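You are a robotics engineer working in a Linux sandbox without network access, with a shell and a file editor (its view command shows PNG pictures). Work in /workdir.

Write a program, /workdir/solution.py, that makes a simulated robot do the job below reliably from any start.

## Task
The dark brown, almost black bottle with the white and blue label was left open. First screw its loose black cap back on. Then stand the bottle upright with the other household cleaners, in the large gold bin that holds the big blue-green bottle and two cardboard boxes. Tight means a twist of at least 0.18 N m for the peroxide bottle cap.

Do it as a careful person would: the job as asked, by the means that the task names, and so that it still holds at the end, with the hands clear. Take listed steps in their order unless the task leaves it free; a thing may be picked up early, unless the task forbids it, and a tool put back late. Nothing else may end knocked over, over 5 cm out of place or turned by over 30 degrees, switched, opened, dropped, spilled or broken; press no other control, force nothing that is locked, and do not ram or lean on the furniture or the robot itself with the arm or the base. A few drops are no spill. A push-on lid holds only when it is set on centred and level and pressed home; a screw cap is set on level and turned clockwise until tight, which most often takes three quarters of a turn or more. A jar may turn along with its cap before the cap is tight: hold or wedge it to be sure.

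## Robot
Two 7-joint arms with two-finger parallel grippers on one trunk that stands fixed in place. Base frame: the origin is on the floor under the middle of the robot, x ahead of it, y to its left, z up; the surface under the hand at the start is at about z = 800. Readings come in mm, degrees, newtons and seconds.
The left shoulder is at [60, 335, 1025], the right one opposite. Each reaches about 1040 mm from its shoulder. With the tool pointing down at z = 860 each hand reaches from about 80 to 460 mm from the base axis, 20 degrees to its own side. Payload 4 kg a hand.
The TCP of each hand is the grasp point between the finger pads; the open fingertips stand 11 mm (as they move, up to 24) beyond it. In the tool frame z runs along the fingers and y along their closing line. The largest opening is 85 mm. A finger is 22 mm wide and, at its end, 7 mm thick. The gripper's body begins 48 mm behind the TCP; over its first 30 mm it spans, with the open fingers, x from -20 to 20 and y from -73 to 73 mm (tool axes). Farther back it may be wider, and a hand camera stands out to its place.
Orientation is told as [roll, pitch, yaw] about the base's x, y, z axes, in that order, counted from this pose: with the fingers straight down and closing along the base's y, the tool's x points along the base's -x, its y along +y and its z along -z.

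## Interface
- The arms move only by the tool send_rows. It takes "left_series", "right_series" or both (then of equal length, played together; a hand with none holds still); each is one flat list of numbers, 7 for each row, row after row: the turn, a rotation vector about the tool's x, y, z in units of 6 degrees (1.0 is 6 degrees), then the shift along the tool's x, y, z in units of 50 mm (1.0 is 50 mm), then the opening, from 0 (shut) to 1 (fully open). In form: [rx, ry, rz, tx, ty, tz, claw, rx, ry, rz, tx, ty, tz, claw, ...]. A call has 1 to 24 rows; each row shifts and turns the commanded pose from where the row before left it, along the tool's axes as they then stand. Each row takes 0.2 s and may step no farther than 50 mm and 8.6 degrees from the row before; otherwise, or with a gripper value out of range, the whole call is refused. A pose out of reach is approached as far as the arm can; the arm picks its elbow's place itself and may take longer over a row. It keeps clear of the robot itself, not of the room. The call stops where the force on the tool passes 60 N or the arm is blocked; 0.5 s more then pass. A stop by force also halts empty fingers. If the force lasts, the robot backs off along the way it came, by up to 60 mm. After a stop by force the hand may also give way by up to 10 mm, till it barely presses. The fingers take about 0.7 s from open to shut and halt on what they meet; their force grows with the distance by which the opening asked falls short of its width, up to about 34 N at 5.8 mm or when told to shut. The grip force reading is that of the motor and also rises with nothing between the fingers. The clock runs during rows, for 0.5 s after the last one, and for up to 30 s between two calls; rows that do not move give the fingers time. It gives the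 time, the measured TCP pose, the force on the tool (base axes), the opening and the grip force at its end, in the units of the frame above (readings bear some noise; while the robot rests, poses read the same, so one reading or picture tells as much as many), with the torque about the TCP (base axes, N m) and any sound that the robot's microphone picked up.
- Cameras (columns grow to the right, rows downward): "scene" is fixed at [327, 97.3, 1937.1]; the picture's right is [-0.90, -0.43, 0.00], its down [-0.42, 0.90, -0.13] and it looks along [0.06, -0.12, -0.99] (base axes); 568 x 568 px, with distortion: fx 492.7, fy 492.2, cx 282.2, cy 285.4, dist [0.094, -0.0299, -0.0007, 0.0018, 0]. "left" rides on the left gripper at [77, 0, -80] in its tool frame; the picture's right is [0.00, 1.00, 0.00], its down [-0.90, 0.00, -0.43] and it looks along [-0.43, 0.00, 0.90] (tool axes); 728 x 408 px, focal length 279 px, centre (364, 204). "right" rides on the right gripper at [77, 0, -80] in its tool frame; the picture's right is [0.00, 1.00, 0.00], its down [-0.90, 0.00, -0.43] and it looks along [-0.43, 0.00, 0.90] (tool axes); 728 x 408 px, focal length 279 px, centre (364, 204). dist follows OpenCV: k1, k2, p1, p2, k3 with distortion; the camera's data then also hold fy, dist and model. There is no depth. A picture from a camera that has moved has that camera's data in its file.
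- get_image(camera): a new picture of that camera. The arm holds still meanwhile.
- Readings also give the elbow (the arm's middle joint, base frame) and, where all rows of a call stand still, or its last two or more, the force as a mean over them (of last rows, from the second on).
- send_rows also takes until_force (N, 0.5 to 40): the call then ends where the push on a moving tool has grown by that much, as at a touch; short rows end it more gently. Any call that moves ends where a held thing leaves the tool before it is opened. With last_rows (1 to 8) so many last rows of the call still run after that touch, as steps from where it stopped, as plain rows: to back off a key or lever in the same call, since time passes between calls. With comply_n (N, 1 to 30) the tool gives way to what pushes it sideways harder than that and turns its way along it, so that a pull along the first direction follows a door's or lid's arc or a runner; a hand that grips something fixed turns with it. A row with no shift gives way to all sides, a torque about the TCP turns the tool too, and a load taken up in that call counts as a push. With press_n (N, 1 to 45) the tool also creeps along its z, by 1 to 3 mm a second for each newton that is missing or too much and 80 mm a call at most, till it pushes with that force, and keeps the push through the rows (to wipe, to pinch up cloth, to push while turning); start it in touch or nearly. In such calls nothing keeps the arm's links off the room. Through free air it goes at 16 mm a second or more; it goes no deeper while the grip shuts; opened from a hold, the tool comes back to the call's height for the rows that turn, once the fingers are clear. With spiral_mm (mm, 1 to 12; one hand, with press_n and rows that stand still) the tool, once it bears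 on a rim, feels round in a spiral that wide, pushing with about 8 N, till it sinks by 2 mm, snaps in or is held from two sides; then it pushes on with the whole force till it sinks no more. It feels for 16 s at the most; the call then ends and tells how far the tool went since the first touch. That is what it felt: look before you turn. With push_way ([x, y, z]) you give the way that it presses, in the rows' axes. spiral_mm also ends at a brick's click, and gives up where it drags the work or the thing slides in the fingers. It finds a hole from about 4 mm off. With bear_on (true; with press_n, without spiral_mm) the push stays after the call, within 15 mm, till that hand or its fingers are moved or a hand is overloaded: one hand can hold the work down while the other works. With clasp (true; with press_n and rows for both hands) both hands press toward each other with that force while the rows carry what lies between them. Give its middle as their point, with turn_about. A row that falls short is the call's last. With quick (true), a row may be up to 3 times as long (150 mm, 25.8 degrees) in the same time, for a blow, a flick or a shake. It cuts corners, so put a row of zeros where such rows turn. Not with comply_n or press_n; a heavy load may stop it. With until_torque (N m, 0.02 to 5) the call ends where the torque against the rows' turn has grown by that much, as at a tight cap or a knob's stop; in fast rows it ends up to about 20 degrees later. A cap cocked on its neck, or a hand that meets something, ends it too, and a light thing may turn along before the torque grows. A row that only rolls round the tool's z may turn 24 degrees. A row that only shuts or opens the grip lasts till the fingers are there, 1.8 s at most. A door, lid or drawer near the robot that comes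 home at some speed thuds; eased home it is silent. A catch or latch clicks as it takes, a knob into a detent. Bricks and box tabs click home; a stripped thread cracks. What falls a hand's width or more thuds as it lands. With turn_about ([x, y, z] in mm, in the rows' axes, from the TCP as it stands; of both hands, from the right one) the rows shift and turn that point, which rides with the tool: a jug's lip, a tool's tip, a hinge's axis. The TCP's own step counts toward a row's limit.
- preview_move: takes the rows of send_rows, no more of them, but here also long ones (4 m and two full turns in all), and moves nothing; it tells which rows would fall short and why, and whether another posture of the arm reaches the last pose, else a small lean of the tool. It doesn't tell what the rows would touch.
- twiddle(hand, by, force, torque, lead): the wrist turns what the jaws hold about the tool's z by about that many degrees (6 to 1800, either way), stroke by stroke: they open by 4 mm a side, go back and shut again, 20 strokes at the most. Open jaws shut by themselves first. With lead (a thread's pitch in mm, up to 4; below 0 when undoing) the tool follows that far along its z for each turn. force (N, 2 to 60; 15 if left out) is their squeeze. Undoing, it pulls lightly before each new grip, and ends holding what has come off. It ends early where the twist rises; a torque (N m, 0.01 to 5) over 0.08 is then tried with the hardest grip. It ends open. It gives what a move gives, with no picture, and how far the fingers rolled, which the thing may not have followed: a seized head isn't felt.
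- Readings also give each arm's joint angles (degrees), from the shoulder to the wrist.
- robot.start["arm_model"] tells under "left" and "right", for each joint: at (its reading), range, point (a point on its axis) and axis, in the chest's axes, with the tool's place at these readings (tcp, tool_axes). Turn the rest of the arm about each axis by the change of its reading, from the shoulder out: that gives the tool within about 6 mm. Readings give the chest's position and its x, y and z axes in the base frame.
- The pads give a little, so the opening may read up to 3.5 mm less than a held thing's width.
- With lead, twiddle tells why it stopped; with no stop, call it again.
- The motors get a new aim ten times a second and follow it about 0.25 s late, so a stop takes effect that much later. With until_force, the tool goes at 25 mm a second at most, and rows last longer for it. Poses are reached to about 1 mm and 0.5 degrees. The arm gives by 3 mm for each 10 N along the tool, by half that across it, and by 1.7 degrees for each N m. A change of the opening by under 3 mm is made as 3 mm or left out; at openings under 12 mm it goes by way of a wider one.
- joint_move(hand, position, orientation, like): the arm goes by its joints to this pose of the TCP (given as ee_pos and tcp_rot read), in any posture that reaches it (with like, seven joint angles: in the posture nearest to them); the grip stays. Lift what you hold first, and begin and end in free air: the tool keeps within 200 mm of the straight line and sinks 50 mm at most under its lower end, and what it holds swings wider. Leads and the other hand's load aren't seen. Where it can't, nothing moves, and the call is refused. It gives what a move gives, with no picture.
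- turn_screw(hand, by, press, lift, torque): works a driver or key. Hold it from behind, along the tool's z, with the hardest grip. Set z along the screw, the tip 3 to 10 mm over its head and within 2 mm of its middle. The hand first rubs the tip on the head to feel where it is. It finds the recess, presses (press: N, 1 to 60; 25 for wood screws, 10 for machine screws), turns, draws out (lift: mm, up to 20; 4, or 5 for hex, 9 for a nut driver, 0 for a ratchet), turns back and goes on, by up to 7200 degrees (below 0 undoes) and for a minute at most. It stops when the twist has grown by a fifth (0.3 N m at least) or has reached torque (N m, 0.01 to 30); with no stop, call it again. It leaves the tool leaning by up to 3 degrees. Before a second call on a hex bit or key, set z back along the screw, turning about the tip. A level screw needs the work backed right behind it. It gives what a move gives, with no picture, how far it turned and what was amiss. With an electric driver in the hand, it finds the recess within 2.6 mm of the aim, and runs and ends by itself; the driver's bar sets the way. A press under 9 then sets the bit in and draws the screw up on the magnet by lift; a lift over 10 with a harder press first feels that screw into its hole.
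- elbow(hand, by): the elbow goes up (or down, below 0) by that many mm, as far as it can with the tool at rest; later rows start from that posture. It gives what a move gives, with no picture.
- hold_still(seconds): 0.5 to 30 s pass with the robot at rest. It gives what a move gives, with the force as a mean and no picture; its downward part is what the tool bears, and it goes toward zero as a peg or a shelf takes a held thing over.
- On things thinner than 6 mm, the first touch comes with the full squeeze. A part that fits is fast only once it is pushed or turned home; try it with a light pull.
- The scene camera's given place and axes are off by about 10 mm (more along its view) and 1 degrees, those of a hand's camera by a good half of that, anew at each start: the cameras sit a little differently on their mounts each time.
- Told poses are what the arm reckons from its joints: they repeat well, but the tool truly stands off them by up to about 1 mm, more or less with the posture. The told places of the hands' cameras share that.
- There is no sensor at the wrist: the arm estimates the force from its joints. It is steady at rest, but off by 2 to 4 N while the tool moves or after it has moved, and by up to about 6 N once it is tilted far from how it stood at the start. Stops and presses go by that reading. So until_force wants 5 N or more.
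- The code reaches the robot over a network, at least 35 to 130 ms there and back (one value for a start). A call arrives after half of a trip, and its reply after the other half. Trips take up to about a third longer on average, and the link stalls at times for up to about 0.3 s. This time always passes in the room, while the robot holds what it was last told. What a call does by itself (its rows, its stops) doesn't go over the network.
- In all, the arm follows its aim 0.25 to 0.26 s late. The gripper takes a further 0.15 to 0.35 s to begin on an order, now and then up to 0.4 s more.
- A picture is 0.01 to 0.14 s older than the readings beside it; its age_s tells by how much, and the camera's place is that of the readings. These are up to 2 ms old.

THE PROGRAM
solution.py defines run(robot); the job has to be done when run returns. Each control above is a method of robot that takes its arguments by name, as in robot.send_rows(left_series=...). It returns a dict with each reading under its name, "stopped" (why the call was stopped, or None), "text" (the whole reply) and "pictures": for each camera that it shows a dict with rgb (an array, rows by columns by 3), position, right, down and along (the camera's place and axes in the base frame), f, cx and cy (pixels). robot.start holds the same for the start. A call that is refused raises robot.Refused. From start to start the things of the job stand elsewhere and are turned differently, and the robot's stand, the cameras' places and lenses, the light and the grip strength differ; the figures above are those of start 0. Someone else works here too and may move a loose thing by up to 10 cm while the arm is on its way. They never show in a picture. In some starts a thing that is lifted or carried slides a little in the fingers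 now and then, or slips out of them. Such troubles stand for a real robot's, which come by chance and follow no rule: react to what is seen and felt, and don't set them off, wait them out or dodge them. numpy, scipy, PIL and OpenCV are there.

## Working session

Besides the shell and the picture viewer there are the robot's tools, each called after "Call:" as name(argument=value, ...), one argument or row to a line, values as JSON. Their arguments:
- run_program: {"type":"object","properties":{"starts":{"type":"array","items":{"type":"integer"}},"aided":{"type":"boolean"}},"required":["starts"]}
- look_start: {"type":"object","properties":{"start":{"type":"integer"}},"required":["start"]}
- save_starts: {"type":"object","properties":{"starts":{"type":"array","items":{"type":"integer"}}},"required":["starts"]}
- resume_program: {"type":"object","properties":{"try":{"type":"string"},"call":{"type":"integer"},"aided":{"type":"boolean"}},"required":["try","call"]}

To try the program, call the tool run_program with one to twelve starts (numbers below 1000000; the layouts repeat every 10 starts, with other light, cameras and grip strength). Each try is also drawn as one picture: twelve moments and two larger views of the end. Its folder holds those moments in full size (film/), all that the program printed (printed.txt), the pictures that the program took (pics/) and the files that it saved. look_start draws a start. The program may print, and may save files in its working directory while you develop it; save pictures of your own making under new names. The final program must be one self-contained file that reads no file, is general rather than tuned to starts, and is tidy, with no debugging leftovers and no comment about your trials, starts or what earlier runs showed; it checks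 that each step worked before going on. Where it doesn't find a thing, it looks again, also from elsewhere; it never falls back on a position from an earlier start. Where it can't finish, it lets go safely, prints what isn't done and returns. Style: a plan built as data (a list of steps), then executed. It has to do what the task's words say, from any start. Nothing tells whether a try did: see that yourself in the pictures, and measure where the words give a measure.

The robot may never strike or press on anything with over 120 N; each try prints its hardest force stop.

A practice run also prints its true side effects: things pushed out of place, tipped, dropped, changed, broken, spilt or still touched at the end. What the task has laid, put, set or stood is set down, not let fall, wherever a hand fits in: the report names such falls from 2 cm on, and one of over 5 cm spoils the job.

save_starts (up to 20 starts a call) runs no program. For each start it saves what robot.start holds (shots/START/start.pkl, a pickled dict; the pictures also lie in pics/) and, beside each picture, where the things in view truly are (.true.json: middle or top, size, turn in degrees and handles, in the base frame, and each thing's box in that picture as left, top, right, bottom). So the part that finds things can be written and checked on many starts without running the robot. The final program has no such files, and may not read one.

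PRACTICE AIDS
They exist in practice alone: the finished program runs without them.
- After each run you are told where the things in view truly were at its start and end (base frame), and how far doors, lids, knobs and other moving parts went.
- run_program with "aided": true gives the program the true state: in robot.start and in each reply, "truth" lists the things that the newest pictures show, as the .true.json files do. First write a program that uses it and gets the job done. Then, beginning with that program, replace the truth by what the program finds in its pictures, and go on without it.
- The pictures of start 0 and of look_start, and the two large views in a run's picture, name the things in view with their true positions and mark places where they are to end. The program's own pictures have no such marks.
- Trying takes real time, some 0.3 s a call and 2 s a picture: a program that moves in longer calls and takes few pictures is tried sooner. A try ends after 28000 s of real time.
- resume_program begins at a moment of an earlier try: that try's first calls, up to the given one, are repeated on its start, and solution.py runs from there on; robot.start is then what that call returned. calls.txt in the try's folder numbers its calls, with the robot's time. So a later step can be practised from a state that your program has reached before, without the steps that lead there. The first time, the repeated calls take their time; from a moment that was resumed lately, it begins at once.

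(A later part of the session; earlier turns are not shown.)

Call:
run_program(
  starts=[3,9,10,11,12,13,14,15,16,17,18,19],
  aided=true,
)

```text
start 3: the program ran to its end; ended at 241 s after 130 calls; force stops 0; side effects: none; picture: runs/012_start3/film.png
truly, at the start (base frame, mm): peroxide bottle middle [252.0, 87.0, 880.0], turned -132.0 degrees; household cleaner bin top [855.0, 108.0, 803.0], turned -90.0 degrees; cleaning rag middle [470.0, -124.0, 836.0], its own corners [[500.0, -51.0, 806.0], [496.0, -54.0, 805.0], [492.0, -54.0, 804.0], [482.0, -51.0, 804.0]], 11% lying open; cleaning rag middle [483.0, -126.0, 836.0], its own corners [[514.0, -59.0, 805.0], [511.0, -61.0, 804.0], [507.0, -61.0, 804.0], [501.0, -58.0, 807.0]], 13% lying open; cleaning rag middle [495.0, -121.0, 835.0], its own corners [[529.0, -56.0, 805.0], [526.0, -59.0, 804.0], [522.0, -59.0, 804.0], [516.0, -55.0, 806.0]], 15% lying open; pine hand soap bottle pump middle [494.0, 298.0, 973.0], slid to -0.0 (shut 0.0, open 13.0); cleaning rag middle [509.0, -124.0, 834.0], its own corners [[544.0, -51.0, 805.0], [541.0, -54.0, 804.0], [538.0, -54.0, 804.0], [531.0, -51.0, 807.0]], 16% lying open; small sanitizer bottle pump middle [485.0, 214.0, 959.0], slid to -0.0 (shut 0.0, open 13.0); cleaning rag middle [523.0, -126.0, 834.0], its own corners [[559.0, -64.0, 805.0], [556.0, -66.0, 804.0], [552.0, -67.0, 804.0], [546.0, -63.0, 806.0]], 17% lying open; cleaning rag middle [537.0, -121.0, 834.0], its own corners [[575.0, -50.0, 805.0], [571.0, -53.0, 804.0], [567.0, -52.0, 804.0], [560.0, -49.0, 806.0]], 17% lying open; cleaning rag middle [551.0, -124.0, 833.0], its own corners [[590.0, -52.0, 805.0], [587.0, -54.0, 804.0], [583.0, -54.0, 804.0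], [576.0, -51.0, 807.0]], 18% lying open; rag basket middle [571.0, -126.0, 859.0], turned -90.0 degrees; cleaning rag middle [565.0, -127.0, 833.0], its own corners [[605.0, -67.0, 805.0], [602.0, -69.0, 804.0], [598.0, -69.0, 804.0], [591.0, -66.0, 806.0]], 20% lying open; cleaning rag middle [580.0, -121.0, 832.0], its own corners [[621.0, -55.0, 805.0], [618.0, -57.0, 805.0], [614.0, -57.0, 804.0], [606.0, -54.0, 806.0]], 19% lying open; pumpkin hand wash bottle pump middle [566.0, 293.0, 977.0], slid to -0.0 (shut 0.0, open 13.0); cleaning rag middle [596.0, -124.0, 832.0], its own corners [[638.0, -62.0, 805.0], [634.0, -64.0, 805.0], [631.0, -65.0, 804.0], [623.0, -61.0, 807.0]], 21% lying open
truly, at the end (base frame, mm): peroxide bottle middle [791.0, 70.0, 883.0], turned -180.0 degrees; household cleaner bin top [855.0, 108.0, 803.0], turned -90.0 degrees; small sanitizer bottle pump middle [485.0, 214.0, 959.0], slid to -0.0 (shut 0.0, open 13.0); large sanitizer bottle pump middle [642.0, 215.0, 1054.0], slid to -0.0 (shut 0.0, open 13.0); pine hand soap bottle pump middle [494.0, 298.0, 973.0], slid to -0.0 (shut 0.0, open 13.0); pumpkin hand wash bottle pump middle [566.0, 293.0, 977.0], slid to -0.0 (shut 0.0, open 13.0); cleaning rag middle [484.0, -379.0, 805.0], its own corners [[420.0, -312.0, 801.0], [419.0, -315.0, 803.0], [416.0, -317.0, 805.0], [425.0, -311.0, 808.0]], 27% lying open; sanitizer spray bottle trigger middle [508.0, 258.0, 916.0], turned to -0.0 degrees (shut 0.0, open 20.0); scrub sponge middle [485.0, -540.0, 811.0]; dish wand handle middle [572.0, 103.0, 870.0], turned 0.0 degrees; toothbrush middle [557.0, 124.0, 866.0], turned 0.0 degrees; toothbrush middle [563.0, 138.0, 867.0], turned 0.0 degrees; small sanitizer bottle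 middle [489.0, 208.0, 869.0], turned -90.0 degrees; red checked tin middle [607.0, 209.0, 895.0], turned -91.0 degrees; scrubbing glove middle [548.0, 32.0, 845.0]; wrapped white sponge pack middle [655.0, 33.0, 890.0]
truly, parts that move: pine hand soap bottle pump slides from 0 (shut) to 13 (open) mm: -0 at the start, -0 to -0 on the way, -0 at the end; small sanitizer bottle pump slides from 0 (shut) to 13 (open) mm: -0 at the start, -0 to -0 on the way, -0 at the end; pumpkin hand wash bottle pump slides from 0 (shut) to 13 (open) mm: -0 at the start, -0 to -0 on the way, -0 at the end; large sanitizer bottle pump slides from 0 (shut) to 13 (open) mm: -0 at the start, -0 to -0 on the way, -0 at the end; sanitizer spray bottle trigger turns from 0 (shut) to 20 (open) degrees: -0 at the start, -0 to -0 on the way, -0 at the end; foaming soap bottle pump slides from 0 (shut) to 13 (open) mm: -0 at the start, -0 to -0 on the way, -0 at the end; staple remover handle turns from 0 (shut) to 16 (open) degrees: -0 at the start, -0 to -0 on the way, -0 at the end; degreaser spray bottle trigger turns from 0 (shut) to 20 (open) degrees: -0 at the start, -0 to -0 on the way, -0 at the end
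Done: the closed bottle stands in the bin.

start 9: the program ran to its end; ended at 227 s after 129 calls; force stops 0; side effects: none; picture: runs/012_start9/film.png
truly, at the start (base frame, mm): peroxide bottle middle [255.0, 73.0, 880.0], turned 41.0 degrees; household cleaner bin top [855.0, 58.0, 803.0], turned -90.0 degrees; small sanitizer bottle pump middle [485.0, 164.0, 959.0], slid to -0.0 (shut 0.0, open 13.0); pine hand soap bottle pump middle [494.0, 248.0, 973.0], slid to -0.0 (shut 0.0, open 13.0); cleaning rag middle [470.0, -174.0, 836.0], its own corners [[500.0, -101.0, 806.0], [496.0, -104.0, 805.0], [492.0, -104.0, 804.0], [482.0, -101.0, 804.0]], 11% lying open; cleaning rag middle [483.0, -177.0, 836.0], its own corners [[514.0, -109.0, 805.0], [511.0, -111.0, 804.0], [507.0, -111.0, 804.0], [501.0, -108.0, 807.0]], 13% lying open; cleaning rag middle [495.0, -171.0, 835.0], its own corners [[529.0, -106.0, 805.0], [526.0, -109.0, 804.0], [522.0, -109.0, 804.0], [516.0, -106.0, 806.0]], 15% lying open; pumpkin hand wash bottle pump middle [566.0, 243.0, 977.0], slid to -0.0 (shut 0.0, open 13.0); cleaning rag middle [509.0, -174.0, 834.0], its own corners [[544.0, -101.0, 805.0], [541.0, -104.0, 804.0], [537.0, -104.0, 804.0], [531.0, -101.0, 807.0]], 16% lying open; sanitizer spray bottle trigger middle [508.0, 208.0, 916.0], turned to -0.0 degrees (shut 0.0, open 20.0); cleaning rag middle [523.0, -176.0, 834.0], its own corners [[559.0, -114.0, 805.0], [556.0, -116.0, 804.0], [552.0, -117.0, 804.0], [546.0, -113.0, 806.0]], 17% lying open; large sanitizer bottle pump middle [642.0, 165.0, 1054.0], slid to -0.0 (shut 0.0, open 13.0); cleaning rag middle [537.0, -171.0, 834.0], its own corners [[575.0, -100.0, 805.0], [571.0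, -103.0, 804.0], [567.0, -102.0, 804.0], [560.0, -99.0, 806.0]], 17% lying open; cleaning rag middle [551.0, -174.0, 833.0], its own corners [[590.0, -102.0, 805.0], [587.0, -104.0, 804.0], [583.0, -104.0, 804.0], [576.0, -101.0, 807.0]], 18% lying open; rag basket middle [571.0, -177.0, 859.0], turned -90.0 degrees; cleaning rag middle [565.0, -177.0, 833.0], its own corners [[605.0, -117.0, 805.0], [602.0, -119.0, 804.0], [598.0, -119.0, 804.0], [591.0, -116.0, 806.0]], 20% lying open
truly, at the end (base frame, mm): peroxide bottle middle [794.0, 18.0, 883.0], turned 1.0 degrees; household cleaner bin top [855.0, 58.0, 803.0], turned -90.0 degrees; small sanitizer bottle pump middle [485.0, 164.0, 959.0], slid to -0.0 (shut 0.0, open 13.0); large sanitizer bottle pump middle [642.0, 165.0, 1054.0], slid to -0.0 (shut 0.0, open 13.0); pine hand soap bottle pump middle [494.0, 248.0, 973.0], slid to -0.0 (shut 0.0, open 13.0); cleaning rag middle [484.0, -429.0, 805.0], its own corners [[420.0, -362.0, 801.0], [419.0, -366.0, 803.0], [416.0, -367.0, 805.0], [425.0, -361.0, 808.0]], 27% lying open; pumpkin hand wash bottle pump middle [566.0, 243.0, 977.0], slid to -0.0 (shut 0.0, open 13.0); dish wand handle middle [572.0, 53.0, 870.0], turned 0.0 degrees; toothbrush middle [557.0, 74.0, 866.0], turned 0.0 degrees; toothbrush middle [563.0, 88.0, 867.0], turned 0.0 degrees; scrub sponge middle [485.0, -590.0, 811.0]; small sanitizer bottle middle [489.0, 158.0, 869.0], turned -90.0 degrees; red checked tin middle [607.0, 159.0, 895.0], turned -91.0 degrees; scrubbing glove middle [548.0, -18.0, 845.0]; wrapped white sponge pack middle [655.0, -17.0, 890.0]; scrubber basket middle [572.0, 12.0, 859.0], turned -90.0 degrees
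truly, parts that move: small sanitizer bottle pump slides from 0 (shut) to 13 (open) mm: -0 at the start, -0 to -0 on the way, -0 at the end; pine hand soap bottle pump slides from 0 (shut) to 13 (open) mm: -0 at the start, -0 to -0 on the way, -0 at the end; pumpkin hand wash bottle pump slides from 0 (shut) to 13 (open) mm: -0 at the start, -0 to -0 on the way, -0 at the end; sanitizer spray bottle trigger turns from 0 (shut) to 20 (open) degrees: -0 at the start, -0 to -0 on the way, -0 at the end; large sanitizer bottle pump slides from 0 (shut) to 13 (open) mm: -0 at the start, -0 to -0 on the way, -0 at the end; foaming soap bottle pump slides from 0 (shut) to 13 (open) mm: -0 at the start, -0 to -0 on the way, -0 at the end; dashboard spray button slides from 0 (shut) to 5 (open) mm: -0 at the start, -0 to -0 on the way, -0 at the end; degreaser spray bottle trigger turns from 0 (shut) to 20 (open) degrees: -0 at the start, -0 to -0 on the way, -0 at the end
Done: the closed bottle stands in the bin.

start 10: the program ran to its end; ended at 224 s after 127 calls; force stops 0; side effects: none; picture: runs/012_start10/film.png
truly, at the start (base frame, mm): peroxide bottle middle [300.0, 55.0, 880.0], turned -92.0 degrees; household cleaner bin top [855.0, 58.0, 803.0], turned -90.0 degrees; small sanitizer bottle pump middle [485.0, 164.0, 959.0], slid to -0.0 (shut 0.0, open 13.0); pine hand soap bottle pump middle [494.0, 248.0, 973.0], slid to -0.0 (shut 0.0, open 13.0); pumpkin hand wash bottle pump middle [566.0, 243.0, 977.0], slid to -0.0 (shut 0.0, open 13.0); sanitizer spray bottle trigger middle [508.0, 208.0, 916.0], turned to -0.0 degrees (shut 0.0, open 20.0); large sanitizer bottle pump middle [642.0, 165.0, 1054.0], slid to -0.0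 (shut 0.0, open 13.0); small sanitizer bottle middle [489.0, 158.0, 869.0], turned -90.0 degrees; pine hand soap bottle middle [499.0, 246.0, 876.0], turned -80.0 degrees; cleaning rag middle [470.0, -174.0, 836.0], its own corners [[500.0, -101.0, 806.0], [496.0, -104.0, 805.0], [492.0, -104.0, 804.0], [482.0, -101.0, 804.0]], 11% lying open; sanitizer spray bottle middle [521.0, 200.0, 875.0], turned -90.0 degrees; cleaning rag middle [483.0, -177.0, 836.0], its own corners [[514.0, -109.0, 805.0], [511.0, -111.0, 804.0], [507.0, -111.0, 804.0], [501.0, -108.0, 807.0]], 13% lying open; peroxide bottle cap middle [330.0, -120.0, 808.0], turned -90.0 degrees; cleaning rag middle [495.0, -171.0, 835.0], its own corners [[529.0, -106.0, 805.0], [526.0, -109.0, 804.0], [522.0, -109.0, 804.0], [516.0, -106.0, 806.0]], 15% lying open; cleaning rag middle [509.0, -174.0, 834.0], its own corners [[544.0, -101.0, 805.0], [541.0, -104.0, 804.0], [537.0, -104.0, 804.0], [531.0, -101.0, 807.0]], 16% lying open; foaming soap bottle pump middle [638.0, 252.0, 956.0], slid to -0.0 (shut 0.0, open 13.0)
truly, at the end (base frame, mm): peroxide bottle middle [791.0, 19.0, 883.0], turned -90.0 degrees; household cleaner bin top [855.0, 58.0, 803.0], turned -90.0 degrees; small sanitizer bottle pump middle [485.0, 164.0, 959.0], slid to -0.0 (shut 0.0, open 13.0); large sanitizer bottle pump middle [642.0, 165.0, 1054.0], slid to -0.0 (shut 0.0, open 13.0); pine hand soap bottle pump middle [494.0, 248.0, 973.0], slid to -0.0 (shut 0.0, open 13.0); pumpkin hand wash bottle pump middle [566.0, 243.0, 977.0], slid to -0.0 (shut 0.0, open 13.0); cleaning rag middle [484.0, -429.0, 805.0], its own corners [[420.0, -362.0, 801.0], [419.0, -366.0, 803.0], [416.0, -367.0, 805.0], [425.0, -361.0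, 808.0]], 27% lying open; dish wand handle middle [572.0, 53.0, 870.0], turned 0.0 degrees; toothbrush middle [557.0, 74.0, 866.0], turned 0.0 degrees; toothbrush middle [563.0, 88.0, 867.0], turned 0.0 degrees; small sanitizer bottle middle [489.0, 158.0, 869.0], turned -90.0 degrees; scrub sponge middle [485.0, -590.0, 811.0]; red checked tin middle [607.0, 159.0, 895.0], turned -91.0 degrees; scrubbing glove middle [548.0, -18.0, 845.0]; wrapped white sponge pack middle [655.0, -17.0, 890.0]; scrubber basket middle [572.0, 12.0, 859.0], turned -90.0 degrees
truly, parts that move: small sanitizer bottle pump slides from 0 (shut) to 13 (open) mm: -0 at the start, -0 to -0 on the way, -0 at the end; pine hand soap bottle pump slides from 0 (shut) to 13 (open) mm: -0 at the start, -0 to -0 on the way, -0 at the end; pumpkin hand wash bottle pump slides from 0 (shut) to 13 (open) mm: -0 at the start, -0 to -0 on the way, -0 at the end; sanitizer spray bottle trigger turns from 0 (shut) to 20 (open) degrees: -0 at the start, -0 to -0 on the way, -0 at the end; large sanitizer bottle pump slides from 0 (shut) to 13 (open) mm: -0 at the start, -0 to -0 on the way, -0 at the end; foaming soap bottle pump slides from 0 (shut) to 13 (open) mm: -0 at the start, -0 to -0 on the way, -0 at the end; dashboard spray button slides from 0 (shut) to 5 (open) mm: -0 at the start, -0 to -0 on the way, -0 at the end; degreaser spray bottle trigger turns from 0 (shut) to 20 (open) degrees: -0 at the start, -0 to -0 on the way, -0 at the end
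Done: the closed bottle stands in the bin.

start 11: the program ran to its end; ended at 236 s after 128 calls; force stops 0; side effects: none; picture: runs/012_start11/film.png
truly, at the start (base frame, mm): peroxide bottle middle [321.0, 86.0, 880.0], turned 118.0 degrees; household cleaner bin top [855.0, 108.0, 803.0], turned -90.0 degrees; small sanitizer bottle pump middle [485.0, 214.0, 959.0], slid to -0.0 (shut 0.0, open 13.0); pine hand soap bottle pump middle [494.0, 298.0, 973.0], slid to -0.0 (shut 0.0, open 13.0); sanitizer spray bottle trigger middle [508.0, 258.0, 916.0], turned to -0.0 degrees (shut 0.0, open 20.0); pumpkin hand wash bottle pump middle [566.0, 293.0, 977.0], slid to -0.0 (shut 0.0, open 13.0); large sanitizer bottle pump middle [642.0, 215.0, 1054.0], slid to -0.0 (shut 0.0, open 13.0); small sanitizer bottle middle [489.0, 208.0, 869.0], turned -90.0 degrees; sanitizer spray bottle middle [521.0, 250.0, 875.0], turned -90.0 degrees; red checked tin middle [607.0, 209.0, 895.0], turned -91.0 degrees; toothbrush middle [563.0, 138.0, 867.0], turned 0.0 degrees; toothbrush middle [557.0, 124.0, 866.0], turned 0.0 degrees; pine hand soap bottle middle [499.0, 296.0, 876.0], turned -80.0 degrees; dish wand handle middle [572.0, 103.0, 870.0], turned 0.0 degrees; foaming soap bottle pump middle [638.0, 302.0, 956.0], slid to -0.0 (shut 0.0, open 13.0); pumpkin hand wash bottle middle [567.0, 298.0, 878.0], turned -80.0 degrees
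truly, at the end (base frame, mm): peroxide bottle middle [789.0, 71.0, 883.0], turned 90.0 degrees; household cleaner bin top [855.0, 108.0, 803.0], turned -90.0 degrees; small sanitizer bottle pump middle [485.0, 214.0, 959.0], slid to -0.0 (shut 0.0, open 13.0); large sanitizer bottle pump middle [642.0, 215.0, 1054.0], slid to -0.0 (shut 0.0, open 13.0); pine hand soap bottle pump middle [494.0, 298.0, 973.0], slid to -0.0 (shut 0.0, open 13.0); pumpkin hand wash bottle pump middle [566.0, 293.0, 977.0], slid to -0.0 (shut 0.0, open 13.0); cleaning rag middle [484.0, -379.0, 805.0], its own corners [[420.0, -312.0, 801.0], [419.0, -316.0, 803.0], [416.0, -317.0, 805.0], [425.0, -311.0, 808.0]], 27% lying open; scrub sponge middle [485.0, -540.0, 811.0]; dish wand handle middle [572.0, 103.0, 870.0], turned 0.0 degrees; toothbrush middle [557.0, 124.0, 866.0], turned 0.0 degrees; toothbrush middle [563.0, 138.0, 867.0], turned 0.0 degrees; small sanitizer bottle middle [489.0, 208.0, 869.0], turned -90.0 degrees; red checked tin middle [607.0, 209.0, 895.0], turned -91.0 degrees; scrubbing glove middle [548.0, 32.0, 845.0]; wrapped white sponge pack middle [655.0, 33.0, 890.0]; scrubber basket middle [572.0, 62.0, 859.0], turned -90.0 degrees
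truly, parts that move: small sanitizer bottle pump slides from 0 (shut) to 13 (open) mm: -0 at the start, -0 to -0 on the way, -0 at the end; pine hand soap bottle pump slides from 0 (shut) to 13 (open) mm: -0 at the start, -0 to -0 on the way, -0 at the end; sanitizer spray bottle trigger turns from 0 (shut) to 20 (open) degrees: -0 at the start, -0 to -0 on the way, -0 at the end; pumpkin hand wash bottle pump slides from 0 (shut) to 13 (open) mm: -0 at the start, -0 to -0 on the way, -0 at the end; large sanitizer bottle pump slides from 0 (shut) to 13 (open) mm: -0 at the start, -0 to -0 on the way, -0 at the end; foaming soap bottle pump slides from 0 (shut) to 13 (open) mm: -0 at the start, -0 to -0 on the way, -0 at the end; staple remover handle turns from 0 (shut) to 16 (open) degrees: -0 at the start, -0 to -0 on the way, -0 at the end; degreaser spray bottle trigger turns from 0 (shut) to 20 (open) degrees: -0 at the start, -0 to -0 on the way, -0 at the end
Done: the closed bottle stands in the bin.

start 12: the program ran to its end; ended at 231 s after 128 calls; force stops 0; side effects: none; picture: runs/012_start12/film.png
truly, at the start (base frame, mm): peroxide bottle middle [389.0, 53.0, 880.0], turned 130.0 degrees; household cleaner bin top [855.0, 58.0, 803.0], turned -90.0 degrees; small sanitizer bottle pump middle [485.0, 164.0, 959.0], slid to -0.0 (shut 0.0, open 13.0); pine hand soap bottle pump middle [494.0, 248.0, 973.0], slid to -0.0 (shut 0.0, open 13.0); cleaning rag middle [470.0, -174.0, 836.0], its own corners [[500.0, -101.0, 806.0], [496.0, -104.0, 805.0], [492.0, -104.0, 804.0], [482.0, -101.0, 804.0]], 11% lying open; cleaning rag middle [483.0, -177.0, 836.0], its own corners [[514.0, -109.0, 805.0], [511.0, -111.0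, 804.0], [507.0, -111.0, 804.0], [501.0, -108.0, 807.0]], 13% lying open; cleaning rag middle [495.0, -171.0, 835.0], its own corners [[529.0, -106.0, 805.0], [526.0, -109.0, 804.0], [522.0, -109.0, 804.0], [516.0, -106.0, 806.0]], 15% lying open; cleaning rag middle [509.0, -174.0, 834.0], its own corners [[544.0, -101.0, 805.0], [541.0, -104.0, 804.0], [537.0, -104.0, 804.0], [531.0, -101.0, 807.0]], 16% lying open; cleaning rag middle [523.0, -176.0, 834.0], its own corners [[559.0, -114.0, 805.0], [556.0, -116.0, 804.0], [552.0, -117.0, 804.0], [546.0, -113.0, 806.0]], 17% lying open; cleaning rag middle [537.0, -171.0, 834.0], its own corners [[575.0, -100.0, 805.0], [571.0, -103.0, 804.0], [567.0, -102.0, 804.0], [560.0, -99.0, 806.0]], 17% lying open; cleaning rag middle [551.0, -174.0, 833.0], its own corners [[590.0, -102.0, 805.0], [587.0, -104.0, 804.0], [583.0, -104.0, 804.0], [576.0, -101.0, 807.0]], 18% lying open; rag basket middle [571.0, -177.0, 859.0], turned -90.0 degrees; cleaning rag middle [565.0, -177.0, 833.0], its own corners [[605.0, -117.0, 805.0], [602.0, -119.0, 804.0], [598.0, -119.0, 804.0], [591.0, -116.0, 806.0]], 20% lying open; pumpkin hand wash bottle pump middle [566.0, 243.0, 977.0], slid to -0.0 (shut 0.0, open 13.0); cleaning rag middle [580.0, -171.0, 832.0], its own corners [[621.0, -105.0, 805.0], [618.0, -108.0, 805.0], [614.0, -107.0, 804.0], [606.0, -104.0, 806.0]], 19% lying open; sanitizer spray bottle trigger middle [508.0, 208.0, 916.0], turned to -0.0 degrees (shut 0.0, open 20.0)
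truly, at the end (base frame, mm): peroxide bottle middle [791.0, 24.0, 883.0], turned 90.0 degrees; household cleaner bin top [855.0, 58.0, 803.0], turned -90.0 degrees; small sanitizer bottle pump middle [485.0, 164.0, 959.0], slid to -0.0 (shut 0.0, open 13.0); large sanitizer bottle pump middle [642.0, 165.0, 1054.0], slid to -0.0 (shut 0.0, open 13.0); pine hand soap bottle pump middle [494.0, 248.0, 973.0], slid to -0.0 (shut 0.0, open 13.0); cleaning rag middle [484.0, -429.0, 805.0], its own corners [[420.0, -362.0, 801.0], [419.0, -366.0, 803.0], [416.0, -367.0, 805.0], [425.0, -361.0, 808.0]], 27% lying open; pumpkin hand wash bottle pump middle [566.0, 243.0, 977.0], slid to -0.0 (shut 0.0, open 13.0); dish wand handle middle [572.0, 53.0, 870.0], turned 0.0 degrees; toothbrush middle [557.0, 74.0, 866.0], turned 0.0 degrees; toothbrush middle [563.0, 88.0, 867.0], turned 0.0 degrees; scrub sponge middle [485.0, -590.0, 811.0]; small sanitizer bottle middle [489.0, 158.0, 869.0], turned -90.0 degrees; red checked tin middle [607.0, 159.0, 895.0], turned -91.0 degrees; scrubbing glove middle [548.0, -18.0, 845.0]; wrapped white sponge pack middle [655.0, -17.0, 890.0]; scrubber basket middle [572.0, 12.0, 859.0], turned -90.0 degrees
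truly, parts that move: small sanitizer bottle pump slides from 0 (shut) to 13 (open) mm: -0 at the start, -0 to -0 on the way, -0 at the end; pine hand soap bottle pump slides from 0 (shut) to 13 (open) mm: -0 at the start, -0 to -0 on the way, -0 at the end; pumpkin hand wash bottle pump slides from 0 (shut) to 13 (open) mm: -0 at the start, -0 to -0 on the way, -0 at the end; sanitizer spray bottle trigger turns from 0 (shut) to 20 (open) degrees: -0 at the start, -0 to -0 on the way, -0 at the end; large sanitizer bottle pump slides from 0 (shut) to 13 (open) mm: -0 at the start, -0 to -0 on the way, -0 at the end; foaming soap bottle pump slides from 0 (shut) to 13 (open) mm: -0 at the start, -0 to -0 on the way, -0 at the end; dashboard spray button slides from 0 (shut) to 5 (open) mm: -0 at the start, -0 to -0 on the way, -0 at the end; degreaser spray bottle trigger turns from 0 (shut) to 20 (open) degrees: -0 at the start, -0 to -0 on the way, -0 at the end
Done: the closed bottle stands in the bin.

start 13: the program ran to its end; ended at 224 s after 126 calls; force stops 0; side effects: none; picture: runs/012_start13/film.png
truly, at the start (base frame, mm): peroxide bottle middle [252.0, 87.0, 880.0], turned -132.0 degrees; household cleaner bin top [855.0, 108.0, 803.0], turned -90.0 degrees; pine hand soap bottle pump middle [494.0, 298.0, 973.0], slid to -0.0 (shut 0.0, open 13.0); small sanitizer bottle pump middle [485.0, 214.0, 959.0], slid to -0.0 (shut 0.0, open 13.0); pumpkin hand wash bottle pump middle [566.0, 293.0, 977.0], slid to -0.0 (shut 0.0, open 13.0); sanitizer spray bottle trigger middle [508.0, 258.0, 916.0], turned to -0.0 degrees (shut 0.0, open 20.0); large sanitizer bottle pump middle [642.0, 215.0, 1054.0], slid to -0.0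 (shut 0.0, open 13.0); cleaning rag middle [470.0, -124.0, 836.0], its own corners [[500.0, -51.0, 806.0], [496.0, -54.0, 805.0], [492.0, -54.0, 804.0], [482.0, -51.0, 804.0]], 11% lying open; cleaning rag middle [483.0, -127.0, 836.0], its own corners [[514.0, -59.0, 805.0], [511.0, -61.0, 804.0], [507.0, -61.0, 804.0], [501.0, -58.0, 807.0]], 13% lying open; cleaning rag middle [495.0, -121.0, 835.0], its own corners [[529.0, -56.0, 805.0], [526.0, -59.0, 804.0], [522.0, -59.0, 804.0], [516.0, -56.0, 806.0]], 15% lying open; cleaning rag middle [509.0, -124.0, 834.0], its own corners [[544.0, -51.0, 805.0], [541.0, -54.0, 804.0], [538.0, -54.0, 804.0], [531.0, -51.0, 807.0]], 16% lying open; cleaning rag middle [523.0, -126.0, 834.0], its own corners [[559.0, -64.0, 805.0], [556.0, -66.0, 804.0], [552.0, -67.0, 804.0], [546.0, -63.0, 806.0]], 17% lying open; cleaning rag middle [537.0, -121.0, 834.0], its own corners [[575.0, -50.0, 805.0], [571.0, -53.0, 804.0], [567.0, -52.0, 804.0], [560.0, -49.0, 806.0]], 17% lying open; rag basket middle [571.0, -127.0, 859.0], turned -90.0 degrees; cleaning rag middle [551.0, -124.0, 833.0], its own corners [[590.0, -52.0, 805.0], [587.0, -54.0, 804.0], [583.0, -54.0, 804.0], [576.0, -51.0, 807.0]], 18% lying open; cleaning rag middle [565.0, -127.0, 833.0], its own corners [[605.0, -67.0, 805.0], [602.0, -69.0, 804.0], [598.0, -69.0, 804.0], [591.0, -66.0, 806.0]], 20% lying open
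truly, at the end (base frame, mm): peroxide bottle middle [791.0, 72.0, 883.0], turned -180.0 degrees; household cleaner bin top [855.0, 108.0, 803.0], turned -90.0 degrees; small sanitizer bottle pump middle [485.0, 214.0, 959.0], slid to -0.0 (shut 0.0, open 13.0); large sanitizer bottle pump middle [642.0, 215.0, 1054.0], slid to -0.0 (shut 0.0, open 13.0); pine hand soap bottle pump middle [494.0, 298.0, 973.0], slid to -0.0 (shut 0.0, open 13.0); pumpkin hand wash bottle pump middle [566.0, 293.0, 977.0], slid to -0.0 (shut 0.0, open 13.0); cleaning rag middle [484.0, -379.0, 805.0], its own corners [[420.0, -312.0, 801.0], [419.0, -316.0, 803.0], [416.0, -317.0, 805.0], [425.0, -311.0, 808.0]], 27% lying open; scrub sponge middle [485.0, -540.0, 811.0]; dish wand handle middle [572.0, 103.0, 870.0], turned 0.0 degrees; toothbrush middle [557.0, 124.0, 866.0], turned 0.0 degrees; toothbrush middle [563.0, 138.0, 867.0], turned 0.0 degrees; small sanitizer bottle middle [489.0, 208.0, 869.0], turned -90.0 degrees; red checked tin middle [607.0, 209.0, 895.0], turned -91.0 degrees; scrubbing glove middle [548.0, 32.0, 845.0]; wrapped white sponge pack middle [655.0, 33.0, 890.0]; scrubber basket middle [572.0, 62.0, 859.0], turned -90.0 degrees
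truly, parts that move: pine hand soap bottle pump slides from 0 (shut) to 13 (open) mm: -0 at the start, -0 to -0 on the way, -0 at the end; small sanitizer bottle pump slides from 0 (shut) to 13 (open) mm: -0 at the start, -0 to -0 on the way, -0 at the end; pumpkin hand wash bottle pump slides from 0 (shut) to 13 (open) mm: -0 at the start, -0 to -0 on the way, -0 at the end; sanitizer spray bottle trigger turns from 0 (shut) to 20 (open) degrees: -0 at the start, -0 to -0 on the way, -0 at the end; large sanitizer bottle pump slides from 0 (shut) to 13 (open) mm: -0 at the start, -0 to -0 on the way, -0 at the end; foaming soap bottle pump slides from 0 (shut) to 13 (open) mm: -0 at the start, -0 to -0 on the way, -0 at the end; staple remover handle turns from 0 (shut) to 16 (open) degrees: -0 at the start, -0 to -0 on the way, -0 at the end; degreaser spray bottle trigger turns from 0 (shut) to 20 (open) degrees: -0 at the start, -0 to -0 on the way, -0 at the end
Done: the closed bottle stands in the bin.

start 14: the program ran to its end; ended at 237 s after 130 calls; force stops 0; side effects: none; picture: runs/012_start14/film.png
truly, at the start (base frame, mm): peroxide bottle middle [298.0, 19.0, 880.0], turned -128.0 degrees; household cleaner bin top [855.0, 108.0, 803.0], turned -90.0 degrees; small sanitizer bottle pump middle [485.0, 214.0, 959.0], slid to -0.0 (shut 0.0, open 13.0); pine hand soap bottle pump middle [494.0, 298.0, 973.0], slid to -0.0 (shut 0.0, open 13.0); sanitizer spray bottle trigger middle [508.0, 258.0, 916.0], turned to -0.0 degrees (shut 0.0, open 20.0); large sanitizer bottle pump middle [642.0, 215.0, 1054.0], slid to -0.0 (shut 0.0, open 13.0); pumpkin hand wash bottle pump middle [566.0, 293.0, 977.0], slid to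 -0.0 (shut 0.0, open 13.0); small sanitizer bottle middle [489.0, 208.0, 869.0], turned -90.0 degrees; toothbrush middle [557.0, 124.0, 866.0], turned 0.0 degrees; sanitizer spray bottle middle [521.0, 250.0, 875.0], turned -90.0 degrees; dish wand handle middle [572.0, 103.0, 870.0], turned 0.0 degrees; toothbrush middle [563.0, 138.0, 867.0], turned 0.0 degrees; pine hand soap bottle middle [499.0, 296.0, 876.0], turned -80.0 degrees; red checked tin middle [607.0, 209.0, 895.0], turned -91.0 degrees; cleaning rag middle [470.0, -124.0, 836.0], its own corners [[500.0, -51.0, 806.0], [496.0, -54.0, 805.0], [492.0, -54.0, 804.0], [482.0, -51.0, 804.0]], 11% lying open; scrubbing glove middle [548.0, 32.0, 845.0]
truly, at the end (base frame, mm): peroxide bottle middle [790.0, 69.0, 883.0], turned -180.0 degrees; household cleaner bin top [855.0, 108.0, 803.0], turned -90.0 degrees; large sanitizer bottle pump middle [642.0, 215.0, 1054.0], slid to -0.0 (shut 0.0, open 13.0); pine hand soap bottle pump middle [494.0, 298.0, 973.0], slid to -0.0 (shut 0.0, open 13.0); pumpkin hand wash bottle pump middle [566.0, 293.0, 977.0], slid to -0.0 (shut 0.0, open 13.0); cleaning rag middle [484.0, -379.0, 805.0], its own corners [[420.0, -312.0, 801.0], [419.0, -316.0, 803.0], [416.0, -317.0, 805.0], [425.0, -311.0, 808.0]], 27% lying open; scrub sponge middle [485.0, -540.0, 811.0]; dish wand handle middle [572.0, 103.0, 870.0], turned 0.0 degrees; toothbrush middle [557.0, 124.0, 866.0], turned 0.0 degrees; toothbrush middle [563.0, 138.0, 867.0], turned 0.0 degrees; small sanitizer bottle middle [489.0, 208.0, 869.0], turned -90.0 degrees; red checked tin middle [607.0, 209.0, 895.0], turned -91.0 degrees; scrubbing glove middle [548.0, 32.0, 845.0]; wrapped white sponge pack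 middle [655.0, 33.0, 890.0]; scrubber basket middle [572.0, 62.0, 859.0], turned -90.0 degrees; scrub sponge middle [617.0, 36.0, 864.0]
truly, parts that move: small sanitizer bottle pump slides from 0 (shut) to 13 (open) mm: -0 at the start, -0 to -0 on the way, -0 at the end; pine hand soap bottle pump slides from 0 (shut) to 13 (open) mm: -0 at the start, -0 to -0 on the way, -0 at the end; sanitizer spray bottle trigger turns from 0 (shut) to 20 (open) degrees: -0 at the start, -0 to -0 on the way, -0 at the end; large sanitizer bottle pump slides from 0 (shut) to 13 (open) mm: -0 at the start, -0 to -0 on the way, -0 at the end; pumpkin hand wash bottle pump slides from 0 (shut) to 13 (open) mm: -0 at the start, -0 to -0 on the way, -0 at the end; staple remover handle turns from 0 (shut) to 16 (open) degrees: -0 at the start, -0 to -0 on the way, -0 at the end; degreaser spray bottle trigger turns from 0 (shut) to 20 (open) degrees: -0 at the start, -0 to -0 on the way, -0 at the end; dashboard spray button slides from 0 (shut) to 5 (open) mm: -0 at the start, -0 to -0 on the way, -0 at the end
Done: the closed bottle stands in the bin.

start 15: the program ran to its end; ended at 234 s after 130 calls; force stops 0; side effects: none; picture: runs/012_start15/film.png
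truly, at the start (base frame, mm): peroxide bottle middle [387.0, 89.0, 880.0], turned 163.0 degrees; household cleaner bin top [855.0, 108.0, 803.0], turned -90.0 degrees; pine hand soap bottle pump middle [494.0, 298.0, 973.0], slid to -0.0 (shut 0.0, open 13.0); small sanitizer bottle pump middle [485.0, 214.0, 959.0], slid to -0.0 (shut 0.0, open 13.0); cleaning rag middle [470.0, -124.0, 836.0], its own corners [[500.0, -51.0, 806.0], [496.0, -54.0, 805.0], [492.0, -54.0, 804.0], [482.0, -51.0, 804.0]], 11% lying open; cleaning rag middle [483.0, -127.0, 836.0], its own corners [[514.0, -59.0, 805.0], [511.0, -61.0, 804.0], [507.0, -61.0, 804.0], [501.0, -58.0, 807.0]], 13% lying open; cleaning rag middle [495.0, -121.0, 835.0], its own corners [[529.0, -56.0, 805.0], [526.0, -59.0, 804.0], [522.0, -59.0, 804.0], [516.0, -56.0, 806.0]], 15% lying open; cleaning rag middle [509.0, -124.0, 834.0], its own corners [[544.0, -51.0, 805.0], [541.0, -54.0, 804.0], [538.0, -54.0, 804.0], [531.0, -51.0, 807.0]], 16% lying open; cleaning rag middle [523.0, -126.0, 834.0], its own corners [[559.0, -64.0, 805.0], [556.0, -66.0, 804.0], [552.0, -67.0, 804.0], [546.0, -63.0, 806.0]], 17% lying open; cleaning rag middle [537.0, -121.0, 834.0], its own corners [[575.0, -50.0, 805.0], [571.0, -53.0, 804.0], [567.0, -52.0, 804.0], [560.0, -49.0, 806.0]], 17% lying open; pumpkin hand wash bottle pump middle [566.0, 293.0, 977.0], slid to -0.0 (shut 0.0, open 13.0); cleaning rag middle [551.0, -124.0, 833.0], its own corners [[590.0, -52.0, 805.0], [587.0, -54.0, 804.0], [583.0, -54.0, 804.0], [576.0, -51.0, 807.0]], 18% lying open; rag basket middle [571.0, -127.0, 859.0], turned -90.0 degrees; large sanitizer bottle pump middle [642.0, 215.0, 1054.0], slid to -0.0 (shut 0.0, open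 13.0); cleaning rag middle [565.0, -127.0, 833.0], its own corners [[605.0, -67.0, 805.0], [602.0, -69.0, 804.0], [598.0, -69.0, 804.0], [591.0, -66.0, 806.0]], 20% lying open; sanitizer spray bottle trigger middle [508.0, 258.0, 916.0], turned to -0.0 degrees (shut 0.0, open 20.0)
truly, at the end (base frame, mm): peroxide bottle middle [792.0, 75.0, 883.0], turned -179.0 degrees; household cleaner bin top [855.0, 108.0, 803.0], turned -90.0 degrees; small sanitizer bottle pump middle [485.0, 214.0, 959.0], slid to -0.0 (shut 0.0, open 13.0); large sanitizer bottle pump middle [642.0, 215.0, 1054.0], slid to -0.0 (shut 0.0, open 13.0); pine hand soap bottle pump middle [494.0, 298.0, 973.0], slid to -0.0 (shut 0.0, open 13.0); pumpkin hand wash bottle pump middle [566.0, 293.0, 977.0], slid to -0.0 (shut 0.0, open 13.0); cleaning rag middle [484.0, -379.0, 805.0], its own corners [[420.0, -312.0, 801.0], [419.0, -316.0, 803.0], [416.0, -317.0, 805.0], [425.0, -311.0, 808.0]], 27% lying open; sanitizer spray bottle trigger middle [508.0, 258.0, 916.0], turned to -0.0 degrees (shut 0.0, open 20.0); scrub sponge middle [485.0, -540.0, 811.0]; dish wand handle middle [572.0, 103.0, 870.0], turned 0.0 degrees; toothbrush middle [557.0, 124.0, 866.0], turned 0.0 degrees; toothbrush middle [563.0, 138.0, 867.0], turned 0.0 degrees; small sanitizer bottle middle [489.0, 208.0, 869.0], turned -90.0 degrees; red checked tin middle [607.0, 209.0, 895.0], turned -91.0 degrees; scrubbing glove middle [548.0, 32.0, 845.0]; wrapped white sponge pack middle [655.0, 33.0, 890.0]
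truly, parts that move: pine hand soap bottle pump slides from 0 (shut) to 13 (open) mm: -0 at the start, -0 to -0 on the way, -0 at the end; small sanitizer bottle pump slides from 0 (shut) to 13 (open) mm: -0 at the start, -0 to -0 on the way, -0 at the end; pumpkin hand wash bottle pump slides from 0 (shut) to 13 (open) mm: -0 at the start, -0 to -0 on the way, -0 at the end; large sanitizer bottle pump slides from 0 (shut) to 13 (open) mm: -0 at the start, -0 to -0 on the way, -0 at the end; sanitizer spray bottle trigger turns from 0 (shut) to 20 (open) degrees: -0 at the start, -0 to -0 on the way, -0 at the end; foaming soap bottle pump slides from 0 (shut) to 13 (open) mm: -0 at the start, -0 to -0 on the way, -0 at the end; staple remover handle turns from 0 (shut) to 16 (open) degrees: -0 at the start, -0 to -0 on the way, -0 at the end; degreaser spray bottle trigger turns from 0 (shut) to 20 (open) degrees: -0 at the start, -0 to -0 on the way, -0 at the end
Done: the closed bottle stands in the bin.

start 16: the program ran to its end; ended at 224 s after 129 calls; force stops 0; side effects: none; picture: runs/012_start16/film.png
truly, at the start (base frame, mm): peroxide bottle middle [286.0, 51.0, 880.0], turned -144.0 degrees; household cleaner bin top [855.0, 158.0, 803.0], turned -90.0 degrees; small sanitizer bottle pump middle [485.0, 264.0, 959.0], slid to -0.0 (shut 0.0, open 13.0); pine hand soap bottle pump middle [494.0, 348.0, 973.0], slid to -0.0 (shut 0.0, open 13.0); sanitizer spray bottle trigger middle [508.0, 308.0, 916.0], turned to -0.0 degrees (shut 0.0, open 20.0); pumpkin hand wash bottle pump middle [566.0, 343.0, 977.0], slid to -0.0 (shut 0.0, open 13.0); large sanitizer bottle pump middle [642.0, 265.0, 1054.0], slid to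 -0.0 (shut 0.0, open 13.0); small sanitizer bottle middle [489.0, 258.0, 869.0], turned -90.0 degrees; sanitizer spray bottle middle [521.0, 300.0, 875.0], turned -90.0 degrees; toothbrush middle [557.0, 174.0, 866.0], turned 0.0 degrees; toothbrush middle [563.0, 188.0, 867.0], turned 0.0 degrees; pine hand soap bottle middle [499.0, 346.0, 876.0], turned -80.0 degrees; dish wand handle middle [572.0, 153.0, 870.0], turned 0.0 degrees; red checked tin middle [607.0, 259.0, 895.0], turned -91.0 degrees; cleaning rag middle [470.0, -74.0, 836.0], its own corners [[500.0, -1.0, 806.0], [496.0, -4.0, 805.0], [492.0, -4.0, 804.0], [482.0, -1.0, 804.0]], 11% lying open; cleaning rag middle [483.0, -77.0, 836.0], its own corners [[514.0, -9.0, 805.0], [511.0, -11.0, 804.0], [507.0, -11.0, 804.0], [501.0, -8.0, 807.0]], 13% lying open
truly, at the end (base frame, mm): peroxide bottle middle [793.0, 121.0, 883.0], turned -179.0 degrees; household cleaner bin top [855.0, 158.0, 803.0], turned -90.0 degrees; small sanitizer bottle pump middle [485.0, 264.0, 959.0], slid to -0.0 (shut 0.0, open 13.0); large sanitizer bottle pump middle [642.0, 265.0, 1054.0], slid to -0.0 (shut 0.0, open 13.0); pine hand soap bottle pump middle [494.0, 348.0, 973.0], slid to -0.0 (shut 0.0, open 13.0); pumpkin hand wash bottle pump middle [566.0, 343.0, 977.0], slid to -0.0 (shut 0.0, open 13.0); scrub sponge middle [485.0, -490.0, 811.0]; sanitizer spray bottle trigger middle [508.0, 308.0, 916.0], turned to -0.0 degrees (shut 0.0, open 20.0); dish wand handle middle [572.0, 153.0, 870.0], turned 0.0 degrees; cleaning rag middle [484.0, -329.0, 805.0], its own corners [[420.0, -262.0, 801.0], [419.0, -266.0, 803.0], [416.0, -267.0, 805.0], [425.0, -261.0, 808.0]], 27% lying open; toothbrush middle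 [557.0, 174.0, 866.0], turned 0.0 degrees; toothbrush middle [563.0, 188.0, 867.0], turned 0.0 degrees; small sanitizer bottle middle [489.0, 258.0, 869.0], turned -90.0 degrees; red checked tin middle [607.0, 259.0, 895.0], turned -91.0 degrees; scrubbing glove middle [548.0, 82.0, 845.0]; wrapped white sponge pack middle [655.0, 83.0, 890.0]
truly, parts that move: small sanitizer bottle pump slides from 0 (shut) to 13 (open) mm: -0 at the start, -0 to -0 on the way, -0 at the end; pine hand soap bottle pump slides from 0 (shut) to 13 (open) mm: -0 at the start, -0 to -0 on the way, -0 at the end; sanitizer spray bottle trigger turns from 0 (shut) to 20 (open) degrees: -0 at the start, -0 to -0 on the way, -0 at the end; pumpkin hand wash bottle pump slides from 0 (shut) to 13 (open) mm: -0 at the start, -0 to -0 on the way, -0 at the end; large sanitizer bottle pump slides from 0 (shut) to 13 (open) mm: -0 at the start, -0 to -0 on the way, -0 at the end; foaming soap bottle pump slides from 0 (shut) to 13 (open) mm: -0 at the start, -0 to -0 on the way, -0 at the end; staple remover handle turns from 0 (shut) to 16 (open) degrees: -0 at the start, -0 to -0 on the way, -0 at the end; degreaser spray bottle trigger turns from 0 (shut) to 20 (open) degrees: -0 at the start, -0 to -0 on the way, -0 at the end
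Done: the closed bottle stands in the bin.

start 17: the program ran to its end; ended at 229 s after 130 calls; force stops 0; side effects: none; picture: runs/012_start17/film.png
truly, at the start (base frame, mm): peroxide bottle middle [361.0, 129.0, 880.0], turned -47.0 degrees; household cleaner bin top [855.0, 108.0, 803.0], turned -90.0 degrees; small sanitizer bottle pump middle [485.0, 214.0, 959.0], slid to -0.0 (shut 0.0, open 13.0); pine hand soap bottle pump middle [494.0, 298.0, 973.0], slid to -0.0 (shut 0.0, open 13.0); pumpkin hand wash bottle pump middle [566.0, 293.0, 977.0], slid to -0.0 (shut 0.0, open 13.0); sanitizer spray bottle trigger middle [508.0, 258.0, 916.0], turned to -0.0 degrees (shut 0.0, open 20.0); large sanitizer bottle pump middle [642.0, 215.0, 1054.0], slid to -0.0 (shut 0.0, open 13.0); small sanitizer bottle middle [489.0, 208.0, 869.0], turned -90.0 degrees; sanitizer spray bottle middle [521.0, 250.0, 875.0], turned -90.0 degrees; pine hand soap bottle middle [499.0, 296.0, 876.0], turned -80.0 degrees; foaming soap bottle pump middle [638.0, 302.0, 956.0], slid to -0.0 (shut 0.0, open 13.0); red checked tin middle [607.0, 209.0, 895.0], turned -91.0 degrees; pumpkin hand wash bottle middle [567.0, 298.0, 878.0], turned -80.0 degrees; toothbrush middle [563.0, 138.0, 867.0], turned 0.0 degrees; toothbrush middle [557.0, 124.0, 866.0], turned 0.0 degrees; dish wand handle middle [572.0, 103.0, 870.0], turned 0.0 degrees
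truly, at the end (base frame, mm): peroxide bottle middle [793.0, 71.0, 883.0], turned -89.0 degrees; household cleaner bin top [855.0, 108.0, 803.0], turned -90.0 degrees; small sanitizer bottle pump middle [485.0, 214.0, 959.0], slid to -0.0 (shut 0.0, open 13.0); large sanitizer bottle pump middle [642.0, 215.0, 1054.0], slid to -0.0 (shut 0.0, open 13.0); pine hand soap bottle pump middle [494.0, 298.0, 973.0], slid to -0.0 (shut 0.0, open 13.0); pumpkin hand wash bottle pump middle [566.0, 293.0, 977.0], slid to -0.0 (shut 0.0, open 13.0); cleaning rag middle [484.0, -379.0, 805.0], its own corners [[420.0, -312.0, 801.0], [419.0, -316.0, 803.0], [416.0, -317.0, 805.0], [425.0, -311.0, 808.0]], 27% lying open; sanitizer spray bottle trigger middle [508.0, 258.0, 916.0], turned to -0.0 degrees (shut 0.0, open 20.0); scrub sponge middle [485.0, -540.0, 811.0]; dish wand handle middle [572.0, 103.0, 870.0], turned 0.0 degrees; toothbrush middle [557.0, 124.0, 866.0], turned 0.0 degrees; toothbrush middle [563.0, 138.0, 867.0], turned 0.0 degrees; small sanitizer bottle middle [489.0, 208.0, 869.0], turned -90.0 degrees; red checked tin middle [607.0, 209.0, 895.0], turned -91.0 degrees; scrubbing glove middle [548.0, 32.0, 845.0]; wrapped white sponge pack middle [655.0, 33.0, 890.0]
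truly, parts that move: small sanitizer bottle pump slides from 0 (shut) to 13 (open) mm: -0 at the start, -0 to -0 on the way, -0 at the end; pine hand soap bottle pump slides from 0 (shut) to 13 (open) mm: -0 at the start, -0 to -0 on the way, -0 at the end; pumpkin hand wash bottle pump slides from 0 (shut) to 13 (open) mm: -0 at the start, -0 to -0 on the way, -0 at the end; sanitizer spray bottle trigger turns from 0 (shut) to 20 (open) degrees: -0 at the start, -0 to -0 on the way, -0 at the end; large sanitizer bottle pump slides from 0 (shut) to 13 (open) mm: -0 at the start, -0 to -0 on the way, -0 at the end; foaming soap bottle pump slides from 0 (shut) to 13 (open) mm: -0 at the start, -0 to -0 on the way, -0 at the end; staple remover handle turns from 0 (shut) to 16 (open) degrees: -0 at the start, -0 to -0 on the way, -0 at the end; degreaser spray bottle trigger turns from 0 (shut) to 20 (open) degrees: -0 at the start, -0 to -0 on the way, -0 at the end
Done: the closed bottle stands in the bin.

start 18: the program ran to its end; ended at 299 s after 171 calls; force stops 0; side effects: none; picture: runs/012_start18/film.png
truly, at the start (base frame, mm): peroxide bottle middle [257.0, -88.0, 880.0], turned -47.0 degrees; household cleaner bin top [855.0, 58.0, 803.0], turned -90.0 degrees; small sanitizer bottle pump middle [485.0, 164.0, 959.0], slid to -0.0 (shut 0.0, open 13.0); pine hand soap bottle pump middle [494.0, 248.0, 973.0], slid to -0.0 (shut 0.0, open 13.0); large sanitizer bottle pump middle [642.0, 165.0, 1054.0], slid to -0.0 (shut 0.0, open 13.0); sanitizer spray bottle trigger middle [508.0, 208.0, 916.0], turned to -0.0 degrees (shut 0.0, open 20.0); pumpkin hand wash bottle pump middle [566.0, 243.0, 977.0], slid to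 -0.0 (shut 0.0, open 13.0); small sanitizer bottle middle [489.0, 158.0, 869.0], turned -90.0 degrees; sanitizer spray bottle middle [521.0, 200.0, 875.0], turned -90.0 degrees; toothbrush middle [557.0, 74.0, 866.0], turned 0.0 degrees; dish wand handle middle [572.0, 53.0, 870.0], turned 0.0 degrees; toothbrush middle [563.0, 88.0, 867.0], turned 0.0 degrees; cleaning rag middle [470.0, -174.0, 836.0], its own corners [[500.0, -101.0, 806.0], [496.0, -104.0, 805.0], [492.0, -104.0, 804.0], [482.0, -101.0, 804.0]], 11% lying open; pine hand soap bottle middle [499.0, 246.0, 876.0], turned -80.0 degrees; red checked tin middle [607.0, 159.0, 895.0], turned -91.0 degrees; peroxide bottle cap middle [330.0, -120.0, 808.0], turned -90.0 degrees
truly, at the end (base frame, mm): peroxide bottle middle [794.0, 20.0, 883.0], turned -90.0 degrees; household cleaner bin top [855.0, 58.0, 803.0], turned -90.0 degrees; small sanitizer bottle pump middle [485.0, 164.0, 959.0], slid to -0.0 (shut 0.0, open 13.0); large sanitizer bottle pump middle [642.0, 165.0, 1054.0], slid to -0.0 (shut 0.0, open 13.0); pine hand soap bottle pump middle [494.0, 248.0, 973.0], slid to -0.0 (shut 0.0, open 13.0); cleaning rag middle [484.0, -429.0, 805.0], its own corners [[420.0, -362.0, 801.0], [419.0, -366.0, 803.0], [416.0, -367.0, 805.0], [425.0, -361.0, 808.0]], 27% lying open; pumpkin hand wash bottle pump middle [566.0, 243.0, 977.0], slid to -0.0 (shut 0.0, open 13.0); sanitizer spray bottle trigger middle [508.0, 208.0, 916.0], turned to -0.0 degrees (shut 0.0, open 20.0); dish wand handle middle [572.0, 53.0, 870.0], turned 0.0 degrees; toothbrush middle [557.0, 74.0, 866.0], turned 0.0 degrees; toothbrush middle [563.0, 88.0, 867.0], turned 0.0 degrees; scrub sponge middle [485.0, -590.0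, 811.0]; small sanitizer bottle middle [489.0, 158.0, 869.0], turned -90.0 degrees; red checked tin middle [607.0, 159.0, 895.0], turned -91.0 degrees; scrubbing glove middle [548.0, -18.0, 845.0]; wrapped white sponge pack middle [655.0, -17.0, 890.0]
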